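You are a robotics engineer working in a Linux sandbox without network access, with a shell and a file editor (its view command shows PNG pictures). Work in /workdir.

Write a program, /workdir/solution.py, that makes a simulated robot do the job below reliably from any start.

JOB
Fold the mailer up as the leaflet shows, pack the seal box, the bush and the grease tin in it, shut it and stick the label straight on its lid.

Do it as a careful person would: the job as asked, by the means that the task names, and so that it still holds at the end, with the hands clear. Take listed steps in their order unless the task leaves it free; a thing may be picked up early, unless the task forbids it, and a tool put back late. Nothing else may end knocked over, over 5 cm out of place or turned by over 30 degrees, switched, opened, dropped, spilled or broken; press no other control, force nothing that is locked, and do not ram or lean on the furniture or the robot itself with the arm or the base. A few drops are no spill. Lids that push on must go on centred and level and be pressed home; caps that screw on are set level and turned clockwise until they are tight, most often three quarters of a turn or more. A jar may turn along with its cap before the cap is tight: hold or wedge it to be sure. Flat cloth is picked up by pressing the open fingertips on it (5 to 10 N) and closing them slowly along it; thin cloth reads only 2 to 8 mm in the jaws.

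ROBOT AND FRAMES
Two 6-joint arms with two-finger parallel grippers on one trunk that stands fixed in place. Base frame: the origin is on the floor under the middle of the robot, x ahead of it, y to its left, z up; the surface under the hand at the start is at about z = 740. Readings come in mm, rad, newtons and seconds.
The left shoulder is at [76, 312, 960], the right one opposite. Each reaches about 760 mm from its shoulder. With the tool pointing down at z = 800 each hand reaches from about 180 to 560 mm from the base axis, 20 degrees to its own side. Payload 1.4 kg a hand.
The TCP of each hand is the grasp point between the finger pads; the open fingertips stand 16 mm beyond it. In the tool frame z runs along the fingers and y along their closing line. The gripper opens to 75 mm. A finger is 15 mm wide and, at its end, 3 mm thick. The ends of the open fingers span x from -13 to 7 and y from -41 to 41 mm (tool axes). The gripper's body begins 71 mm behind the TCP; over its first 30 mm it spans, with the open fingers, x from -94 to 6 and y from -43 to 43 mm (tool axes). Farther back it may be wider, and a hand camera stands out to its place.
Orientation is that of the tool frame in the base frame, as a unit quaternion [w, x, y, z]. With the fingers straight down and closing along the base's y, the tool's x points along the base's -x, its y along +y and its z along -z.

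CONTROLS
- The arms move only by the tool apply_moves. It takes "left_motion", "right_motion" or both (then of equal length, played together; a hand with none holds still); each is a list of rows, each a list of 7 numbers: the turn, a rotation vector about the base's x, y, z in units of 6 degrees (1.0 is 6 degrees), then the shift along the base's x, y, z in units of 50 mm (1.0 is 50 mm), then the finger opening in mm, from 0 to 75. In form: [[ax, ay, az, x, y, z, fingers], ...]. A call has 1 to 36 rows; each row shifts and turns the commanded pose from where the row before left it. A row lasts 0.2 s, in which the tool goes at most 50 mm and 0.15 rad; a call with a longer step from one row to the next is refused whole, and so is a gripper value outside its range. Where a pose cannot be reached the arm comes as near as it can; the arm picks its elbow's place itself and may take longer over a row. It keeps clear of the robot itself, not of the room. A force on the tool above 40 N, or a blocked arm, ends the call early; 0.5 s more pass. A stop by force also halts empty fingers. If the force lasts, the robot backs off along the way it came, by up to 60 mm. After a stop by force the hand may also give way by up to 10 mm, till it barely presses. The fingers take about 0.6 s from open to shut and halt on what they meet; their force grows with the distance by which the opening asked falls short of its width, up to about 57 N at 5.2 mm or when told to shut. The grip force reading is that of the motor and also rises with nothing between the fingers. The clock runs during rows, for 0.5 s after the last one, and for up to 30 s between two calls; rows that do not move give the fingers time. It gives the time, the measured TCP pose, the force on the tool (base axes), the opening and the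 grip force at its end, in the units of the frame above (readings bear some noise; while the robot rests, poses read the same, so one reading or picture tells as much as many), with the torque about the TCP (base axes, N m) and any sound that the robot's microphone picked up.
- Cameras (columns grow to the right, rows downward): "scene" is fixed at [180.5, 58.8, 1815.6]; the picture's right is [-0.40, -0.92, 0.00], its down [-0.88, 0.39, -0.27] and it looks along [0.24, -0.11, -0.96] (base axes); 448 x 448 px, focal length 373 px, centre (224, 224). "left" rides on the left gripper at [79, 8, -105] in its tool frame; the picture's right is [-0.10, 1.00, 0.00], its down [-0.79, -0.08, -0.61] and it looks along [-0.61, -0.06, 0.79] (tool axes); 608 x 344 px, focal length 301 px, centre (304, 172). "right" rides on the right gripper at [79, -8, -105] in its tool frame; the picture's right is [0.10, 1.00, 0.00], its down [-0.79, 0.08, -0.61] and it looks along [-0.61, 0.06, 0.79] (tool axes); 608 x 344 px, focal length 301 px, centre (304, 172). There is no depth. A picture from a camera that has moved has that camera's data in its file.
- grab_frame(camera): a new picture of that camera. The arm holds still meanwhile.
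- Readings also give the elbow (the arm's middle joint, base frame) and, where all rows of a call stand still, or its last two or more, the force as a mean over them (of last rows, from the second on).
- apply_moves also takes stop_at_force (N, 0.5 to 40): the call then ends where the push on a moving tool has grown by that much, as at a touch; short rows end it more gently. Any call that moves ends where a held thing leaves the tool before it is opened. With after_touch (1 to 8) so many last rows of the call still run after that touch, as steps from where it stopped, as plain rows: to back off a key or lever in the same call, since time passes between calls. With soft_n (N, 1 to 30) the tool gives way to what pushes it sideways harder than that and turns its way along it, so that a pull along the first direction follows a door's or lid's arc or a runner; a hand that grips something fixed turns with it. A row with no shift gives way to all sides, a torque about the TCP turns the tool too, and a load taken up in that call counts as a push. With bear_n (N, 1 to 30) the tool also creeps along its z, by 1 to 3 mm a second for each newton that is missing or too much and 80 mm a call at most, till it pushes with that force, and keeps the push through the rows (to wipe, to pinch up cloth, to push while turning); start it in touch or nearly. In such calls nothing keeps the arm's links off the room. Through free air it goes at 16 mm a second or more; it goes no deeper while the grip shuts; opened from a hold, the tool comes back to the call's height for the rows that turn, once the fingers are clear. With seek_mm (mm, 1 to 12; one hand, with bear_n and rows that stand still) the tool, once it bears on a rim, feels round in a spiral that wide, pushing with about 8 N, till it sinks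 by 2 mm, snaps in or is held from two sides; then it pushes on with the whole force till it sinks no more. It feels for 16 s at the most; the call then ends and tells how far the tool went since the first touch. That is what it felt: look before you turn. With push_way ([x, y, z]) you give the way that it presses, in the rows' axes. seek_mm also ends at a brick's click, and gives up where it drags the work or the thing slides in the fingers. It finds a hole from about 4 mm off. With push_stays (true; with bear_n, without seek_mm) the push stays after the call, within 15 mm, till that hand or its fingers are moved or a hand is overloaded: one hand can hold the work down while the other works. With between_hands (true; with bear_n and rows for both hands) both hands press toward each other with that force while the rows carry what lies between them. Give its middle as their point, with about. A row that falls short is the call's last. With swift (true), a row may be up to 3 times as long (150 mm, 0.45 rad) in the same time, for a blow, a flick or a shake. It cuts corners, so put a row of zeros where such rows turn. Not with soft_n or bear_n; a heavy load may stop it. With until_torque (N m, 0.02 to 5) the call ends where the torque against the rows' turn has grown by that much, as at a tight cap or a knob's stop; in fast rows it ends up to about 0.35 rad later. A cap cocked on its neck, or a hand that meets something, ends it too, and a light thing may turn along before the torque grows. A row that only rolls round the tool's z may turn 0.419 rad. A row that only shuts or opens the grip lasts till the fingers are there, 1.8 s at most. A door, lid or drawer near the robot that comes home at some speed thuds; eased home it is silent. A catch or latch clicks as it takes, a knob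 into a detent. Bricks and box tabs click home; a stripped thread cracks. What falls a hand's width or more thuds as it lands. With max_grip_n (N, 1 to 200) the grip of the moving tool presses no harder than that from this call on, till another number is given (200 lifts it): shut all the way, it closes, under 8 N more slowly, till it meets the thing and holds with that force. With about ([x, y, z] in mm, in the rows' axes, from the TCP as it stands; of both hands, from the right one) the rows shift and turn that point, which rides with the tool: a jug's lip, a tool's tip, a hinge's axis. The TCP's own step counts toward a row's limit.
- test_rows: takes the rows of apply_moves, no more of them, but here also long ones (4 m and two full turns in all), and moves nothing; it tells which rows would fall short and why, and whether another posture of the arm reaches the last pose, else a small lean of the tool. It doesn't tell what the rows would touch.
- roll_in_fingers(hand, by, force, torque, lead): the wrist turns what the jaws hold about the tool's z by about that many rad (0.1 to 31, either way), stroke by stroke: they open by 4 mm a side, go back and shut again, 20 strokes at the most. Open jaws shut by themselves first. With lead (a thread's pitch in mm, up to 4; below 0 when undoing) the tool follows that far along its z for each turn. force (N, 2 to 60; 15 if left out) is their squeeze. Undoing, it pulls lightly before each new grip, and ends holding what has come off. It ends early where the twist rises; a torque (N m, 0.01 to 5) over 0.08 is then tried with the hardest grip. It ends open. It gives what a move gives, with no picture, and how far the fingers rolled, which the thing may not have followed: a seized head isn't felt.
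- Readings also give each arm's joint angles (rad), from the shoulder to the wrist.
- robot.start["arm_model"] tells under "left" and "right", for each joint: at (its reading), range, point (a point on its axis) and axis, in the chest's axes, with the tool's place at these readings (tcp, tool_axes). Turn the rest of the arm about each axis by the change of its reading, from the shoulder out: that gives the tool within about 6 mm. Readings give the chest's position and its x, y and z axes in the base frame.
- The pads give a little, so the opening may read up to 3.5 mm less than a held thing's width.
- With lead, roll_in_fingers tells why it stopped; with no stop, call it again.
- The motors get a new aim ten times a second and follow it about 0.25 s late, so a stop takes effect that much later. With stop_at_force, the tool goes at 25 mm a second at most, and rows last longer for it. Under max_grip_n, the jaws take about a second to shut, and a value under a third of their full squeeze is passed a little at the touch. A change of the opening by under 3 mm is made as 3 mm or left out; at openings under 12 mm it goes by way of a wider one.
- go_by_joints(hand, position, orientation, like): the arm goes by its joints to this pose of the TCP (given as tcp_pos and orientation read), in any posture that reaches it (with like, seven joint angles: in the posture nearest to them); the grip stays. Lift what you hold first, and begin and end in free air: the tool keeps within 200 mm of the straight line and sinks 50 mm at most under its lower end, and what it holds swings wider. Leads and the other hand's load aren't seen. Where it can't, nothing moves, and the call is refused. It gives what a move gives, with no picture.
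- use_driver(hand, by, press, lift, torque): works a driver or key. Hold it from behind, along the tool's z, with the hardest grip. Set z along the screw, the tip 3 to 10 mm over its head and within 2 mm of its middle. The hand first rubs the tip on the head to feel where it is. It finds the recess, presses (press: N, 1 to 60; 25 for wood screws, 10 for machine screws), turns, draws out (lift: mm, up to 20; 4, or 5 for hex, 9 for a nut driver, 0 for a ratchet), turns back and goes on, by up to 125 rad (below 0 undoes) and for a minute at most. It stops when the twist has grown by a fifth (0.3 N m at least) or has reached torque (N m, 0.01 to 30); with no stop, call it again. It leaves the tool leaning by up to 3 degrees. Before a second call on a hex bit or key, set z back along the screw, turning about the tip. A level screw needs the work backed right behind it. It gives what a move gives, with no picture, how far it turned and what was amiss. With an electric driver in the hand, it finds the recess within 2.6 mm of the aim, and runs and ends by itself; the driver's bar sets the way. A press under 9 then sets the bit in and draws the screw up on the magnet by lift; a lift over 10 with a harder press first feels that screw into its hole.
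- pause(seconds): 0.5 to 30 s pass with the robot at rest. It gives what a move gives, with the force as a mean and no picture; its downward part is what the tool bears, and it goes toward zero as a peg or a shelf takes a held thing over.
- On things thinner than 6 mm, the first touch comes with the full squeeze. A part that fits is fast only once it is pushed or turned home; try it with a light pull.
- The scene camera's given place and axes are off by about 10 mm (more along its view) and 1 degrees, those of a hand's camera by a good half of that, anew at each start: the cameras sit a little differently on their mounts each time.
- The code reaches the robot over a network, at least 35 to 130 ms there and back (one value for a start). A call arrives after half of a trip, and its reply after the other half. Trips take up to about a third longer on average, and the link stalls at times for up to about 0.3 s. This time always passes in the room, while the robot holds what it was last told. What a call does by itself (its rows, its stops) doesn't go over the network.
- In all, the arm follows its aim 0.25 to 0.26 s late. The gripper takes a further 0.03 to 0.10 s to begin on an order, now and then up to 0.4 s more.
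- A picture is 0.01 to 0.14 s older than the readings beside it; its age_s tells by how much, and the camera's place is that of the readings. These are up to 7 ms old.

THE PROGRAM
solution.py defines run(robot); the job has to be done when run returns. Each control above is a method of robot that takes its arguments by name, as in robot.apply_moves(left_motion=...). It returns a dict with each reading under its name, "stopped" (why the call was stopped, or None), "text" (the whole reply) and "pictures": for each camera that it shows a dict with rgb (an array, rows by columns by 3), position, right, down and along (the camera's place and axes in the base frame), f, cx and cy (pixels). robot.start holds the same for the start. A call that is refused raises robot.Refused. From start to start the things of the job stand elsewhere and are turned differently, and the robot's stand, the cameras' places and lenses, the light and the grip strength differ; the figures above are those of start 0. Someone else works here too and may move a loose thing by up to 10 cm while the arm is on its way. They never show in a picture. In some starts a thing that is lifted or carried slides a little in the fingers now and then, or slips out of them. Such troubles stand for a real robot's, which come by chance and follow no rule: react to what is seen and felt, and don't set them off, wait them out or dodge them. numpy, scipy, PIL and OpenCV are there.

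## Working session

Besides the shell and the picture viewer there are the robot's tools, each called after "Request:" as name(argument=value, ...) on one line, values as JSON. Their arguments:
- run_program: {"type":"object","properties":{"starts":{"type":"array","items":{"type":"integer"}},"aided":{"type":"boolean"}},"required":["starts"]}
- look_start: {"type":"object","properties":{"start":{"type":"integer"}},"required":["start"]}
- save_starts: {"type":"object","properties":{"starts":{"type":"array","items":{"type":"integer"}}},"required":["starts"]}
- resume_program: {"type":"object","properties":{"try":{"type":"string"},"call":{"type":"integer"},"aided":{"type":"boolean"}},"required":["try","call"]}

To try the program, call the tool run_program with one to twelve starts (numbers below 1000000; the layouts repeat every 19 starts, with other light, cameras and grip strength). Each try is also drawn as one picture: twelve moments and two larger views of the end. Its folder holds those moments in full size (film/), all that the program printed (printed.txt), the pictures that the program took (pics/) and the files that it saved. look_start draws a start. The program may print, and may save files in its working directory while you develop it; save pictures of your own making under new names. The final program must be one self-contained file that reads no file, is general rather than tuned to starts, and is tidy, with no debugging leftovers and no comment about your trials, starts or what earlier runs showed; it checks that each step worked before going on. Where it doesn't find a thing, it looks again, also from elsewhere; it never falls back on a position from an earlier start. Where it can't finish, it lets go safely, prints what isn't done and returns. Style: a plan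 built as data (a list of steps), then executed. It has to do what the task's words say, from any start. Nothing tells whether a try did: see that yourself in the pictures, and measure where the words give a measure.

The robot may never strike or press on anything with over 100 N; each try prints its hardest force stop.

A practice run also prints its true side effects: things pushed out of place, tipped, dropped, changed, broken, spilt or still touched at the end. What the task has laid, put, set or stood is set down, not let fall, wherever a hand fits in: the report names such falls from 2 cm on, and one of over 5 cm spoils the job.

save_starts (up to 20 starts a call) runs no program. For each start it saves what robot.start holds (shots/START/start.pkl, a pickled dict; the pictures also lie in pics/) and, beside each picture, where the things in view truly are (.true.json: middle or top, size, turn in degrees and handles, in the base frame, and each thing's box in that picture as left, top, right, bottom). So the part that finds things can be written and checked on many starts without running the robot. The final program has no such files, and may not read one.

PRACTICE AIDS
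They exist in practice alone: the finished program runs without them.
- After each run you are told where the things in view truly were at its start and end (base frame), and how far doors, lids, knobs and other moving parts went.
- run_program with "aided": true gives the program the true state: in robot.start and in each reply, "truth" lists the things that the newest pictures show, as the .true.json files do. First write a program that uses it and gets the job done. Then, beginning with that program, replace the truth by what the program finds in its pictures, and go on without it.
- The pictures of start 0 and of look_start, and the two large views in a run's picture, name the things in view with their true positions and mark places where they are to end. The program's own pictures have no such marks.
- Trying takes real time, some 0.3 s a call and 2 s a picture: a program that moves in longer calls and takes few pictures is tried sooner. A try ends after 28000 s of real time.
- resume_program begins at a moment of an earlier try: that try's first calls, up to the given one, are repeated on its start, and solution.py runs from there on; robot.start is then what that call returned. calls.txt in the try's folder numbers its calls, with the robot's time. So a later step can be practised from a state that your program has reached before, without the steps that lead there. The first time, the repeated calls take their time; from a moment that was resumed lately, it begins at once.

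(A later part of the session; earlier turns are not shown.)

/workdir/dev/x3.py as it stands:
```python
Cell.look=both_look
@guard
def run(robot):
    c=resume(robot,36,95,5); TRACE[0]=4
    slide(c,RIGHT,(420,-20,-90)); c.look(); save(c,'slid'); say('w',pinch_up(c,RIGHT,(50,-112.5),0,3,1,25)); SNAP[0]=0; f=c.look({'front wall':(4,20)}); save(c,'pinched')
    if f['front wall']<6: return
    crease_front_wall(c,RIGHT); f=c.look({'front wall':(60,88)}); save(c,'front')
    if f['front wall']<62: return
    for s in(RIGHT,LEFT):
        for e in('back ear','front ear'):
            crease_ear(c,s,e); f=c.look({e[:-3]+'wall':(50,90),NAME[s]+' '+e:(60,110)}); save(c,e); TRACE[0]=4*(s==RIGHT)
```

```bash
cd /workdir; ls; ls dev dev/src; wc -l dev/src/*.py dev/harness.py dev/x3.py; cat dev/src/1_arm.py
```

```text
__pycache__
dev
pics
runs
shots
solution.py
start0
tmp
dev:
L.py
ba.py
base.py
colfit.py
cu.py
dry.py
e1.py
e10.py
e11.py
e12.py
e2.py
e3.py
e4.py
e5.py
e6.py
e7.py
e8.py
e9.py
err.py
err2.py
fake.py
fing.py
harness.py
kin.py
kin0.py
last.sh
lib.py
mk.sh
ops.py
rc.py
reach.py
rect.py
rect2.py
rig.py
sheet.py
src
stiff.py
t1.py
tips.py
top.py
tv.py
x1.py
x2.py
x3.py
zoom.py

dev/src:
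1_arm.py
2_see.py
3_cell.py
4_fold.py
  249 dev/src/1_arm.py
  350 dev/src/2_see.py
  212 dev/src/3_cell.py
  162 dev/src/4_fold.py
   99 dev/harness.py
   11 dev/x3.py
 1083 total
"""Fold a roll-end mailer, pack three parts in it, shut it and label it.

Lengths are in mm, forces in N and angles in degrees, but for the arms' joints (rad).
The mailer's own frame has its origin under the middle of its floor, u to the right,
v toward the lid and z up. Moves are written for its right side and mirrored for the left.
"""
from collections import namedtuple
from itertools import product

import cv2
import numpy as np
from scipy.ndimage import map_coordinates
from scipy.optimize import least_squares
from scipy.spatial.transform import Rotation

TABLE = 740.0
RIGHT, LEFT = 1, -1
NAME = {RIGHT: "right", LEFT: "left"}


class Trouble(Exception):
    """A step did not go as it should."""


# ---------------------------------------------------------------- geometry

def vec(*values):
    return np.array(values, float)


UP = vec(0, 0, 1)


def sind(angle):
    return np.sin(np.radians(angle))


def cosd(angle):
    return np.cos(np.radians(angle))


def rx(angle):
    c, s = cosd(angle), sind(angle)
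    return np.array([[1, 0, 0], [0, c, -s], [0, s, c]])


def ry(angle):
    c, s = cosd(angle), sind(angle)
    return np.array([[c, 0, s], [0, 1, 0], [-s, 0, c]])


def rz(angle):
    c, s = cosd(angle), sind(angle)
    return np.array([[c, -s, 0], [s, c, 0], [0, 0, 1]])


def rotation(vector):
    return Rotation.from_rotvec(vector, degrees=True).as_matrix()


def turn_of(matrix):
    return Rotation.from_matrix(matrix).as_rotvec(degrees=True)


def norm(vectors):
    return np.linalg.norm(vectors, axis=-1)


def unit(vectors):
    return vectors / (norm(vectors)[..., None] + 1e-9)


def wrap(angle, period=360):
    return (angle + period / 2) % period - period / 2


def attitude(head, lean=0, tilt=0):
    """Tool axes, fingers down, with the camera's side facing the heading `head`.

    `lean` moves the wrist toward that heading, `tilt` to the right of it, where the tool's +y is.
    """
    return rz(head) @ ry(lean) @ rx(tilt) @ np.diag([1.0, -1, -1])


# ---------------------------------------------------------------- arms

# A waypoint: the point between the fingertips, the tool's axes, the opening,
# the wrench that the tool is to exert there, and the mm per row on the way to it.
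Way = namedtuple("Way", "tip axes grip load pace", defaults=(np.zeros(6), 40))

TIP = vec(0, 0, 16)
FLANGE = vec(166.3, 0, -44)
TOOL_ON_FLANGE = np.array([[0, 0, 1.0], [0, 1, 0], [-1, 0, 0]])
JOINT_RANGE = np.array([[-2.58, 2.58], [-1.535, 2.059], [-1.30, 1.483],
                        [-1.535, 1.535], [-1.535, 1.535], [-2.059, 2.059]])
JOINT_STIFFNESS = vec(80, 60, 60, 12, 12, 10)
JOINT_LAG = np.radians([0.1, 0.3, 0.17, 0.3, 0.3, 0.2])
LINK_WEIGHTS = vec(1.5, 1, 0.45, 0.4, 0.7) * 9.81e-3
# Errors of an arm: joint offsets, sag per N m, and the camera's shift and turn on its mount.
ERROR_MEAN = np.r_[np.zeros(6), 0, 0.05, 0.17, 0.8, 0.5, 0, np.zeros(6)]
ERROR_SPREAD = np.r_[1.5, 1.5, 2, 3, 2, 2, 0.01, 0.08, 0.12, 0.3, 0.3, 0.01, 6, 5, 6, 0.6, 0.6, 0.6]
# Cross-sections of a finger from its end to its root: z, least x, thickness.
FINGER = [(16, -7, 3), (-10, -27, 8), (-71, -75, 25)]


def block(xs, ys, zs):
    return np.array(list(product(xs, ys, zs)), float)


def hand_parts(grip):
    """Corners of the hand's convex parts in tool axes, from the point between the fingertips."""
    sections = [block((x, 7), (grip / 2, grip / 2 + thick), (z,)) for z, x, thick in FINGER]
    finger = [np.r_[a, b] for a, b in zip(sections, sections[1:])]
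    parts = finger + [part * (1, -1, 1) for part in finger]
    parts += [block((-94, 6), (-43, 43), (-71, -105)), block((-80, -8), (-36, 36), (-105, -200)),
              block((62, 98), (-22, 22), (-100, -135))]
    return [part - TIP for part in parts]


def joint_margin(joints):
    return min((joints - JOINT_RANGE[:, 0]).min(), (JOINT_RANGE[:, 1] - joints).min())


class Arm:
    """One arm: its kinematics, its calibrated errors and what it was last told."""

    def __init__(self, side, start):
        self.side, self.name = side, NAME[side]
        self.shoulder = vec(60, -300 * side, 960)
        self.errors = ERROR_MEAN.copy()
        self.read(start)
        self.restart()
        picture = start["pictures"][self.name]
        tcp, axes = self.sent
        self.camera_place = axes.T @ (picture["position"] - tcp)
        self.camera_axes = rotation(turn_of(axes.T @ np.c_[picture["right"], picture["down"], picture["along"]]))

    def chain(self, joints):
        """The TCP, the tool's axes, and a point and the direction of each joint's axis."""
        offsets = [(0, 0, 0), (20, 0, 0), (0, 0, 264), (245, 0, 60), (74, 0, 0), (0, 0, 0)]
        point, axes, points, directions = self.shoulder, np.eye(3), [], []
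        for offset, axis, angle in zip(offsets, (2, 1, 1, 1, 2, 0), np.degrees(joints)):
            point = point + axes @ offset
            points.append(point)
            directions.append(axes[:, axis])
            axes = axes @ (rx, ry, rz)[axis](angle)
        return point + axes @ FLANGE, axes @ TOOL_ON_FLANGE, np.array(points), np.array(directions)

    def inverse(self, tcp, axes):
        flange = axes @ TOOL_ON_FLANGE.T
        wrist = tcp - flange @ FLANGE - self.shoulder
        swing = np.arctan2(wrist[1], wrist[0])
        local = rz(-np.degrees(swing)) @ flange
        pitch = np.arctan2(-local[2, 0], local[0, 0])
        out, up = np.hypot(*wrist[:2]) - 20 - 74 * np.cos(pitch), wrist[2] + 74 * np.sin(pitch)
        forearm = np.hypot(245, 60)
        bend = np.arccos(np.clip((out ** 2 + up ** 2 - 264 ** 2 - forearm ** 2) / (2 * 264 * forearm), -1, 1))
        shoulder = np.arctan2(out, up) - np.arctan2(forearm * np.sin(bend), 264 + forearm * np.cos(bend))
        elbow = bend - np.arctan2(245, 60)
        return vec(swing, shoulder, elbow, pitch - shoulder - elbow,
                   np.arcsin(np.clip(local[1, 0], -1, 1)), np.arctan2(-local[1, 2], local[1, 1]))

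    def gravity(self, joints):
        _, axes, points, directions = self.chain(joints)
        centres = np.r_[(points[1:4] + points[2:5]) / 2, points[4] + np.outer((20, 75), axes[:, 2])]
        arms = np.array([LINK_WEIGHTS[j - 1:] @ (centres[j - 1:] - points[j]) for j in range(1, 6)])
        return np.r_[0, arms[:, 0] * directions[1:, 1] - arms[:, 1] * directions[1:, 0]]

    def deflection(self, torques, errors):
        return np.radians(errors[:6] + errors[6:12] * torques)

    def joints_for(self, tip, axes):
        """The joint readings at which the fingertips truly have this pose."""
        true = joints = self.inverse(tip - axes @ TIP, axes)
        for _ in range(2):
            joints = true - self.deflection(self.gravity(joints), self.errors)
        return joints

    def pose(self, joints=None):
        """Where the fingertips truly are at these joint readings (default: the present ones)."""
        joints = self.joints if joints is None else joints
        tcp, axes = self.chain(joints + self.deflection(self.gravity(joints), self.errors))[:2]
        return tcp + axes @ TIP, axes

    def camera(self, joints, torques, errors):
        tcp, axes = self.chain(joints + self.deflection(torques, errors))[:2]
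        place, camera_axes = self.mount(errors)
        return tcp + axes @ place, axes @ camera_axes

    def mount(self, errors):
        return self.camera_place + errors[12:15], self.camera_axes @ rotation(errors[15:18])

    def read(self, reply):
        q, s = reply[self.name + "_joint angles"], self.side
        rough = vec(s * q[0], q[1], q[3] - np.pi / 2, q[4], s * (np.pi / 2 - q[5]), s * q[6])
        self.joints = self.inverse(vec(*reply[self.name + "_tcp_pos"]), self.chain(rough)[1])
        self.width = reply[self.name + "_gripper_width"]
        self.force = vec(*reply[self.name + "_ft_force"])

    def restart(self):
        """Takes the measured pose as the commanded one, as the robot does after a stop."""
        self.aim, self.lag = self.joints, np.zeros(6)
        self.sent = self.chain(self.joints)[:2]
        self.goal = Way(*self.pose(), self.goal.grip if hasattr(self, "goal") else min(self.width, 75))

    def trim(self):
        """In free air: makes the next row correct most of what the arm fell short by."""
        miss = self.aim - self.joints
        share = 1.0 if np.abs(miss).max() > 0.02 else 0.6
        self.sent = self.chain(self.aim + self.lag - share * miss)[:2]

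    def sample(self, ways, by_joints=False):
        """The path through these waypoints as (joints, opening, wrench), one for each row."""
        samples, last, joints = [], self.goal, self.aim
        for way in ways:
            turn = turn_of(way.axes @ last.axes.T)
            end = self.joints_for(way.tip, way.axes)
            if by_joints:
                between = [self.chain(joints + (end - joints) * k)[:2] for k in np.linspace(0, 1, 9)]
                length = 8 * max(norm(b[0] - a[0]) for a, b in zip(between, between[1:]))
                angle = 8 * max(norm(turn_of(b[1] @ a[1].T)) for a, b in zip(between, between[1:]))
            else:
                length, angle = norm(way.tip - last.tip), norm(turn)
            count = int(np.ceil(max(1, length / way.pace, angle / min(6.5, way.pace / 3),
                                    norm((way.load - last.load)[:3]) / 3)))
            for k in np.arange(1, count + 1) / count:
                step = joints + (end - joints) * k if by_joints else self.joints_for(
                    last.tip + (way.tip - last.tip) * k, rotation(turn * k) @ last.axes)
                samples.append((step, last.grip + (way.grip - last.grip) * k,
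                                last.load + (way.load - last.load) * k))
            last, joints = way, end
        return samples

    def wind_up(self, joints, load):
        """How far the soft joints must be told to go on for the tool to exert this wrench."""
        tcp, axes, points, directions = self.chain(joints)
        levers = np.cross(directions, (tcp + axes @ TIP - points) / 1000)
        return np.c_[levers, directions] @ load / JOINT_STIFFNESS

    def row(self, joints, grip, load):
        self.lag = np.clip(self.lag + 2 * (joints - self.aim), -JOINT_LAG, JOINT_LAG)
        self.aim = joints
        tcp, axes = self.chain(joints + self.lag + self.wind_up(joints, load))[:2]
        turn, shift = turn_of(axes @ self.sent[1].T), tcp - self.sent[0]
        share = min(1, 8.5 / (norm(turn) + 1e-9), 49.5 / (norm(shift) + 1e-9))
        self.sent = self.sent[0] + shift * share, rotation(turn * share) @ self.sent[1]
        return [float(x) for x in (*(turn * share / 6), *(shift * share / 50), grip)]
```

```bash
cd /workdir; cat dev/src/2_see.py
```

```text
# ---------------------------------------------------------------- pictures

def outward(project, points, tangents, normals):
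    """Pixel positions of edge points and the unit normals there that point the way of `normals`."""
    pixels = project(points)
    across = unit((project(points + tangents) - pixels)[:, ::-1] * (1, -1))
    return pixels, across * np.sign(((project(points + normals) - pixels) * across).sum(1))[:, None]


def sample(image, pixels, order=1):
    return map_coordinates(image, [pixels[..., 1], pixels[..., 0]], order=order, cval=np.nan, output=float)


def find_edges(image, inside, pixels, normals, reach):
    """Seeks, within `reach` px along each normal, where `image` drops on leaving the mask `inside`.

    Returns the places and the drops as a share of the level within (nan where nothing is seen).
    """
    steps = np.arange(-reach - 3, reach + 3.1, 0.5)
    probes = pixels[:, None] + normals[:, None] * steps[:, None]
    level = sample(image, probes)
    drop = (level[:, 3:-9] - level[:, 9:-3]) / np.maximum(level[:, 1:-11], 20)
    drop *= sample(inside, probes[:, 1:-11], 0)
    merit = np.minimum(np.nan_to_num(drop), 1) + 0.05 * np.nan_to_num(drop) - 0.35 * np.abs(steps[6:-6]) / reach
    rows, best = np.arange(len(pixels))[:, None], merit.argmax(1)[:, None]
    around = best + 6 + np.arange(-4, 4)
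    slope = np.nan_to_num(level[rows, around] - level[rows, around + 1]).clip(0) + 1e-6
    offset = (slope * (steps[around] + 0.25)).sum(1) / slope.sum(1)
    return pixels + normals * offset[:, None], drop[rows, best][:, 0]


class View:
    """A picture, its camera's pose, and what the hands hide in it."""

    def __init__(self, picture, place, axes, hands):
        self.rgb, self.place, self.axes, self.read = picture["rgb"], place, axes, (place, axes)
        self.focal, self.centre = picture["f"], vec(picture["cx"], picture["cy"]) - 0.5
        self.hidden = np.zeros(self.rgb.shape[:2], np.uint8)
        for corners in hands:
            between = (corners[:, None] + (corners - corners[:, None]) * np.linspace(0, 1, 6)[:, None, None, None])
            ahead = between[(between - place) @ axes[:, 2] > 15]
            if len(ahead) > 2:
                cv2.fillConvexPoly(self.hidden, cv2.convexHull(self.project(ahead).astype(np.int32)), 1)
        self.hidden = cv2.dilate(self.hidden, np.ones((13, 13), np.uint8)) > 0

    def project(self, points, place=None, axes=None):
        local = (points - (self.place if place is None else place)) @ (self.axes if axes is None else axes)
        return local[..., :2] / np.maximum(local[..., 2:], 1) * self.focal + self.centre

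    def rays(self, pixels):
        return unit(np.c_[(pixels - self.centre) / self.focal, np.ones(len(pixels))] @ self.axes.T)

    def on_plane(self, pixels, height):
        rays = self.rays(np.asarray(pixels, float).reshape(-1, 2))
        return self.place + rays * ((height - self.place[2]) / np.minimum(rays[:, 2:], -1e-3))

    def blueness(self):
        """How much blue exceeds red, and where the picture has the card's colour (nan if hidden)."""
        red, green, blue = np.moveaxis(self.rgb.astype(np.float32), 2, 0)
        excess = blue - red
        card = (excess > 0.2 * (blue + red) + 4) & (green - red > 0.2 * excess)
        return np.where(self.hidden, np.nan, excess), np.where(self.hidden, np.nan, card)


# ---------------------------------------------------------------- the mailer

CARD = 2.6
Panel = namedtuple("Panel", "parent hinge out corners")


def mailer_panels():
    """The blank's panels: what each hangs on, a point of its crease, the way out from it, its outline."""
    def both(half):
        return half + [(-u, v) for u, v in half[::-1]]

    def flip(corners, u_sign, v_sign=1):
        return [(u * u_sign, v * v_sign) for u, v in corners][::u_sign * v_sign]

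    def strip(u0, half0, u1, half1):
        return [(u0, -half0), (u1, -half1), (u1, half1), (u0, half0)]

    ear = [(87.3, 57), (130, 57.5), (136.6, 61), (136.6, 94.8), (111.7, 109), (87.3, 110.6)]
    wing = [(80, 114.5), (86.8, 116.7), (98.5, 122), (109, 131.3), (119, 143.8), (129.1, 159.8),
            (129.2, 193.8), (80, 211.1)]
    tuck = [(74.8, 218.3), (74.8, 249.4), (72.8, 257.6), (68.5, 264.1), (62.5, 268.7), (54.1, 270.9)]
    panels = {
        "floor": Panel(None, (0, 0), (0, 1), both([(90.8, -54), (90.8, 54)])),
        "front wall": Panel("floor", (0, -54), (0, -1),
                            both([(4, -102), (9, -106), (11, -112.5), (87.3, -112.5), (87.3, -54)])),
        "back wall": Panel("floor", (0, 54), (0, 1), both([(87.3, 54), (87.3, 113)])),
        "lid": Panel("back wall", (0, 113), (0, 1), both([(80, 113), (80, 218.3)])),
        "tuck flap": Panel("lid", (0, 218.3), (0, 1), both(tuck)),
    }
    for s, side in NAME.items():
        for name, parent, u, corners in (
                ("front ear", "front wall", 87.3, flip(ear, 1, -1)),
                ("back ear", "back wall", 87.3, ear),
                ("lid wing", "lid", 80, wing),
                ("outer wall", "floor", 90.8, strip(90.8, 55.3, 150, 55.3)),
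                ("wall top", side + " outer wall", 150, strip(150, 51.3, 156.6, 51)),
                ("inner wall", side + " wall top", 156.6, strip(156.6, 51, 212.4, 48.2))):
            panels[f"{side} {name}"] = Panel(parent, (s * u, 0), (s, 0), flip(corners, s))
    return panels


PANELS = mailer_panels()
RASTER_ORIGIN = vec(220, 120)


def blank_raster():
    """The flat blank at 1 px per mm, each panel filled with its number."""
    raster = np.full((400, 440), -1, np.int16)
    for number, panel in enumerate(PANELS.values()):
        cv2.fillPoly(raster, [np.round(panel.corners + RASTER_ORIGIN).astype(np.int32)], number)
    return raster


def blank_borders():
    """Points along the panels' borders: panel number, place, outward normal, and whether it is a cut."""
    rows = []
    for number, panel in enumerate(PANELS.values()):
        corners = np.array(panel.corners, float)
        for a, b in zip(corners, np.roll(corners, -1, 0)):
            along = unit(b - a)
            normal = vec(along[1], -along[0])
            for distance in np.arange(2.5, norm(b - a) - 2.4, 3.5):
                point = a + along * distance
                column, line = np.round(point + 1.6 * normal + RASTER_ORIGIN).astype(int)
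                rows.append((number, *point, 0, *normal, 0, RASTER[line, column] < 0))
    rows = np.array(rows)
    return rows[:, 0].astype(int), rows[:, 1:4], rows[:, 4:7], rows[:, 7] > 0


RASTER = blank_raster()
BORDER_PANEL, BORDER_POINT, BORDER_NORMAL, BORDER_CUT = blank_borders()


class Mailer:
    """The mailer's place on the table (x, y, turn) and the angle of each crease."""

    def __init__(self, place, folds=None):
        self.place = vec(*place)
        self.folds = dict(folds or dict.fromkeys(PANELS, 0.0))

    def changed(self, shift=0, folds=()):
        return Mailer(self.place + shift, {**self.folds, **dict(folds)})

    @property
    def origin(self):
        return vec(*self.place[:2], TABLE)

    @property
    def axes(self):
        return rz(self.place[2])

    def frames(self):
        """For each panel, the turn and shift that take its middle sheet from the blank to the room."""
        frames = {None: (self.axes, self.origin + UP * CARD / 2)}
        for name, panel in PANELS.items():
            axes, shift = frames[panel.parent]
            (out_u, out_v), hinge = panel.out, vec(*panel.hinge, 0)
            fold = ry(-out_u * self.folds[name]) if out_u else rx(out_v * self.folds[name])
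            frames[name] = axes @ fold, shift + axes @ (hinge - fold @ hinge)
        return (np.array([frames[name][k] for name in PANELS]) for k in (0, 1))

    def points(self, numbers, flat):
        axes, shifts = self.frames()
        return np.einsum("nij,nj->ni", axes[numbers], flat) + shifts[numbers]

    def surface(self, spacing, without=()):
        """Points spread over the panels."""
        lines, columns = np.nonzero(~np.isin(RASTER[::spacing, ::spacing], (-1, *without)))
        flat = np.c_[np.c_[columns, lines] * spacing - RASTER_ORIGIN, np.zeros(len(lines))]
        return self.points(RASTER[lines * spacing, columns * spacing], flat)

    def depth(self, eye, rays):
        """How far each ray goes before it meets a panel."""
        axes, shifts = self.frames()
        eyes, local = np.einsum("pji,pj->pi", axes, eye - shifts), rays @ axes
        reach = -eyes[:, None, 2] / np.where(np.abs(local[..., 2]) < 1e-6, 1e-6, local[..., 2])
        spot = eyes[:, None, :2] + local[..., :2] * reach[..., None] + RASTER_ORIGIN
        spot = np.round(spot.clip(0, (439, 399))).astype(int)
        met = (RASTER[spot[..., 1], spot[..., 0]] == np.arange(len(PANELS))[:, None]) & (reach > 0)
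        return np.where(met, reach, np.inf).min(0)

    def edges(self, view, only=slice(None)):
        """The border points at which this view should show the card's colour end.

        Returns their panels, their places on the blank, their pixels and the outward normals there.
        """
        numbers, flat, cut = BORDER_PANEL[only], BORDER_POINT[only], BORDER_CUT[only]
        axes = next(self.frames())[numbers]
        faces = axes[:, :, 2]
        normals = np.einsum("nij,nj->ni", axes, BORDER_NORMAL[only])
        toward = view.place - self.points(numbers, flat)
        distance, facing = norm(toward), (unit(toward) * faces).sum(1)
        flat = flat + np.outer(np.sign(facing), UP * CARD / 2)
        points = self.points(numbers, flat)
        pixels, across = outward(view.project, points, np.cross(faces, normals), normals)
        seen = self.depth(view.place, unit(points - normals - view.place)) > distance - 3 - 3 / (abs(facing) + 0.01)
        alone = np.isinf(self.depth(view.place, view.rays(pixels + across * (2 + 3 * view.focal / distance)[:, None])))
        rim = cut & ((unit(toward) * normals).sum(1) * CARD * view.focal / distance > 1.2)
        keep = seen & (alone | rim) & (abs(facing) > 0.15) & (toward @ view.axes[:, 2] < -30)
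        return numbers[keep], flat[keep], pixels[keep], across[keep]


def match_edges(mailer, view, colours, reach, only=slice(None)):
    """Pairs the mailer's borders with edges in a view; also tells how many were looked for."""
    numbers, flat, pixels, across = mailer.edges(view, only)
    found, drop = find_edges(*colours, pixels, across, reach)
    good = np.nan_to_num(drop) > 0.55
    return (numbers[good], flat[good], found[good], across[good]), int(np.isfinite(drop).sum())


def support(mailer, views, colours, reach=3, only=slice(None)):
    """How many border points show an edge where they should, and how many could."""
    matches = [match_edges(mailer, view, colour, reach, only) for view, colour in zip(views, colours)]
    return sum(len(match[0]) for match, _ in matches), sum(count for _, count in matches)


def search_place(mailer, views, colours, span, without=()):
    """The place within `span` (x, y, turn) at which most of the mailer lies on the card's colour."""
    body = (mailer.surface(12, without) - mailer.origin) @ mailer.axes
    maps = [np.pad(np.nan_to_num(3 * card - 2), 1) for _, card in colours]
    place = mailer.place
    for scale in (1, 0.2):
        dx, dy, turns = (np.linspace(-s, s, n) * scale for s, n in zip(span, (21, 21, 13)))
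        shifts, scores = block(dx + place[0], dy + place[1], (TABLE,)), 0
        points = np.array([body @ rz(place[2] + turn).T + shifts[:, None] for turn in turns], np.float32)
        for view, merit in zip(views, maps):
            spot = (view.project(points) + 1.5).clip(0, np.array(merit.shape[::-1]) - 1).astype(int)
            scores = scores + merit[spot[..., 1], spot[..., 0]].sum(-1)
        turn, shift = np.unravel_index(np.argmax(scores), scores.shape)
        place = vec(*shifts[shift, :2], place[2] + turns[turn])
    return Mailer(place, mailer.folds)


def refine(mailer, views, colours, creases, reaches, only=slice(None), give=0.2):
    """Fits the mailer's place, these creases and small errors of the cameras to the edges in the views.

    `give` is the weight, in px per mm, that keeps the place where it was. The views take their new poses.
    """
    count = 3 + len(creases)
    weights = np.r_[np.full(3, give), np.full(len(creases), 0.3), np.tile((1, 1, 1, 4, 4, 4), len(views))]

    def changed(x):
        folds = ((name, mailer.folds[name] + d) for name, d in zip(creases, x[3:]))
        return mailer.changed(x[:3], folds), [(view.read[0] + d[:3], rotation(d[3:]) @ view.read[1])
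                                              for view, d in zip(views, x[count:].reshape(-1, 6))]

    x = np.concatenate([np.zeros(count)] + [np.r_[view.place - view.read[0], turn_of(view.axes @ view.read[1].T)]
                                            for view in views])
    fitted = mailer
    for reach in reaches:
        matches = [match_edges(fitted, view, colour, reach, only)[0] for view, colour in zip(views, colours)]
        scale = max(reach / 4, 0.8)

        def misfit(x):
            trial, poses = changed(x)
            gaps = np.concatenate([((view.project(trial.points(numbers, flat), *pose) - found) * across).sum(1)
                                   for view, pose, (numbers, flat, found, across) in zip(views, poses, matches)])
            return np.r_[np.sign(gaps) * np.sqrt(np.log1p((gaps / scale) ** 2)) * min(scale, 1), x * weights]

        x = least_squares(misfit, x, max_nfev=8).x
        fitted, poses = changed(x)
        for view, pose in zip(views, poses):
            view.place, view.axes = pose
    return fitted


def carried_by(*creases):
    """The numbers of the panels that turn with these creases."""
    family = list(creases)
    for name, panel in PANELS.items():
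        family += [name] * (panel.parent in family)
    return [list(PANELS).index(name) for name in family]


def scan_crease(mailer, views, colours, crease, low, high, only):
    """Tries a crease over its range and keeps the angle that the edges bear out best."""
    trials = [mailer.changed(folds={crease: angle}) for angle in np.arange(low, high + 1, 2.0)]
    counts = np.array([support(trial, views, colours, 2, only) for trial in trials])
    return trials[np.argmax(np.convolve(counts @ (1, -0.35), (0.4, 1, 0.4), "same"))]


def track(mailer, views, ranges, span):
    """The mailer as the views show it, and the share of its edges that they bear out."""
    colours = [view.blueness() for view in views]
    mailer = mailer.changed(folds={name: np.clip(mailer.folds[name], *limits) for name, limits in ranges.items()})
    unsure = carried_by(*ranges)
    mailer = search_place(mailer, views, colours, span, unsure)
    mailer = refine(mailer, views, colours, [], (8, 4), ~np.isin(BORDER_PANEL, unsure))
    names = list(ranges)
    for k, name in enumerate(names):
        later = [other for other in names[k + 1:] if carried_by(other)[0] in carried_by(name)]
        only = np.isin(BORDER_PANEL, carried_by(name)) & ~np.isin(BORDER_PANEL, carried_by(*later))
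        mailer = scan_crease(mailer, views, colours, name, *ranges[name], only)
    mailer = refine(mailer, views, colours, list(PANELS)[1:], (6, 4, 3))
    found, sought = support(mailer, views, colours, 2)
    return mailer, found / max(sought, 100)


def locate_camera(mailer, view):
    """The camera's pose from the blank's outline, with a weight matrix for it; None if it won't fit."""
    colours, place, axes, x = view.blueness(), view.place, view.axes, np.zeros(6)
    for reach in (36, 24, 14, 8, 4, 3):
        (numbers, flat, found, across), count = match_edges(mailer, view, colours, reach)
        if len(found) < 40:
            return None
        points = mailer.points(numbers, flat)

        def misfit(x):
            pixels = view.project(points, place + x[:3], rotation(x[3:] / 3.5) @ axes)
            return np.r_[((pixels - found) * across).sum(1), x * reach / 150]

        fit = least_squares(misfit, x, loss="cauchy", f_scale=reach / 5)
        x = fit.x
        view.place, view.axes = place + x[:3], rotation(x[3:] / 3.5) @ axes
    if np.median(np.abs(fit.fun[:-6])) > 0.45 or len(found) < 0.7 * count:
        return None
    spread = np.linalg.inv(fit.jac.T @ fit.jac) * 0.3 ** 2 + np.eye(6) * 0.6 ** 2
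    return np.linalg.cholesky(np.linalg.inv(spread)).T


def locate_fingers(arm, views):
    """Points on the open fingertips' outline (tool axes), their pixels and the outline's normals."""
    tint = np.mean([np.abs(view.rgb[..., 2].astype(float) - view.rgb[..., 0]) for view in views], 0)
    grey = np.median(tint[:110]) - tint
    inside = (grey > 0.5 * np.median(grey[230:270, 150:190])).astype(float)
    corners = np.array([(7, 7, -5), (7, 3, 16), (7, 0, 16), (-7, 0, 16), (-19, 0, 0)]) + (0, arm.width / 2, 0)
    rows = [(mirror * (a + (b - a) * k), mirror * unit(b - a), mirror * vec(*normal))
            for mirror in (vec(1, 1, 1), vec(1, -1, 1))
            for a, b, normal, shares in zip(corners, corners[1:], [(0, 1, 0), (0, 0, 1), (0, -1, 0), (0, -1, 0)],
                                            [np.linspace(0.1, 0.85, 6), (0.4, 0.5, 0.6), (0.3, 0.5, 0.7), (0.3, 0.6)])
            for k in shares]
    points, tangents, normals = map(np.array, zip(*rows))
    x = np.zeros(6)

    def project(points, x):
        return views[0].project(points, *arm.mount(np.r_[np.zeros(12), x * ERROR_SPREAD[12:]]))

    for reach in (28, 20, 12, 6, 3, 3):
        pixels, across = outward(lambda p: project(p, x), points, tangents, normals)
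        found, drop = find_edges(grey, inside, pixels, across, reach)
        good = np.nan_to_num(drop) > 0.35
        x = least_squares(lambda x: np.r_[((project(points, x) - found) * across).sum(1)[good], x * 0.5],
                          x, loss="soft_l1", f_scale=reach / 4).x
    return points[good], found[good], across[good]
```

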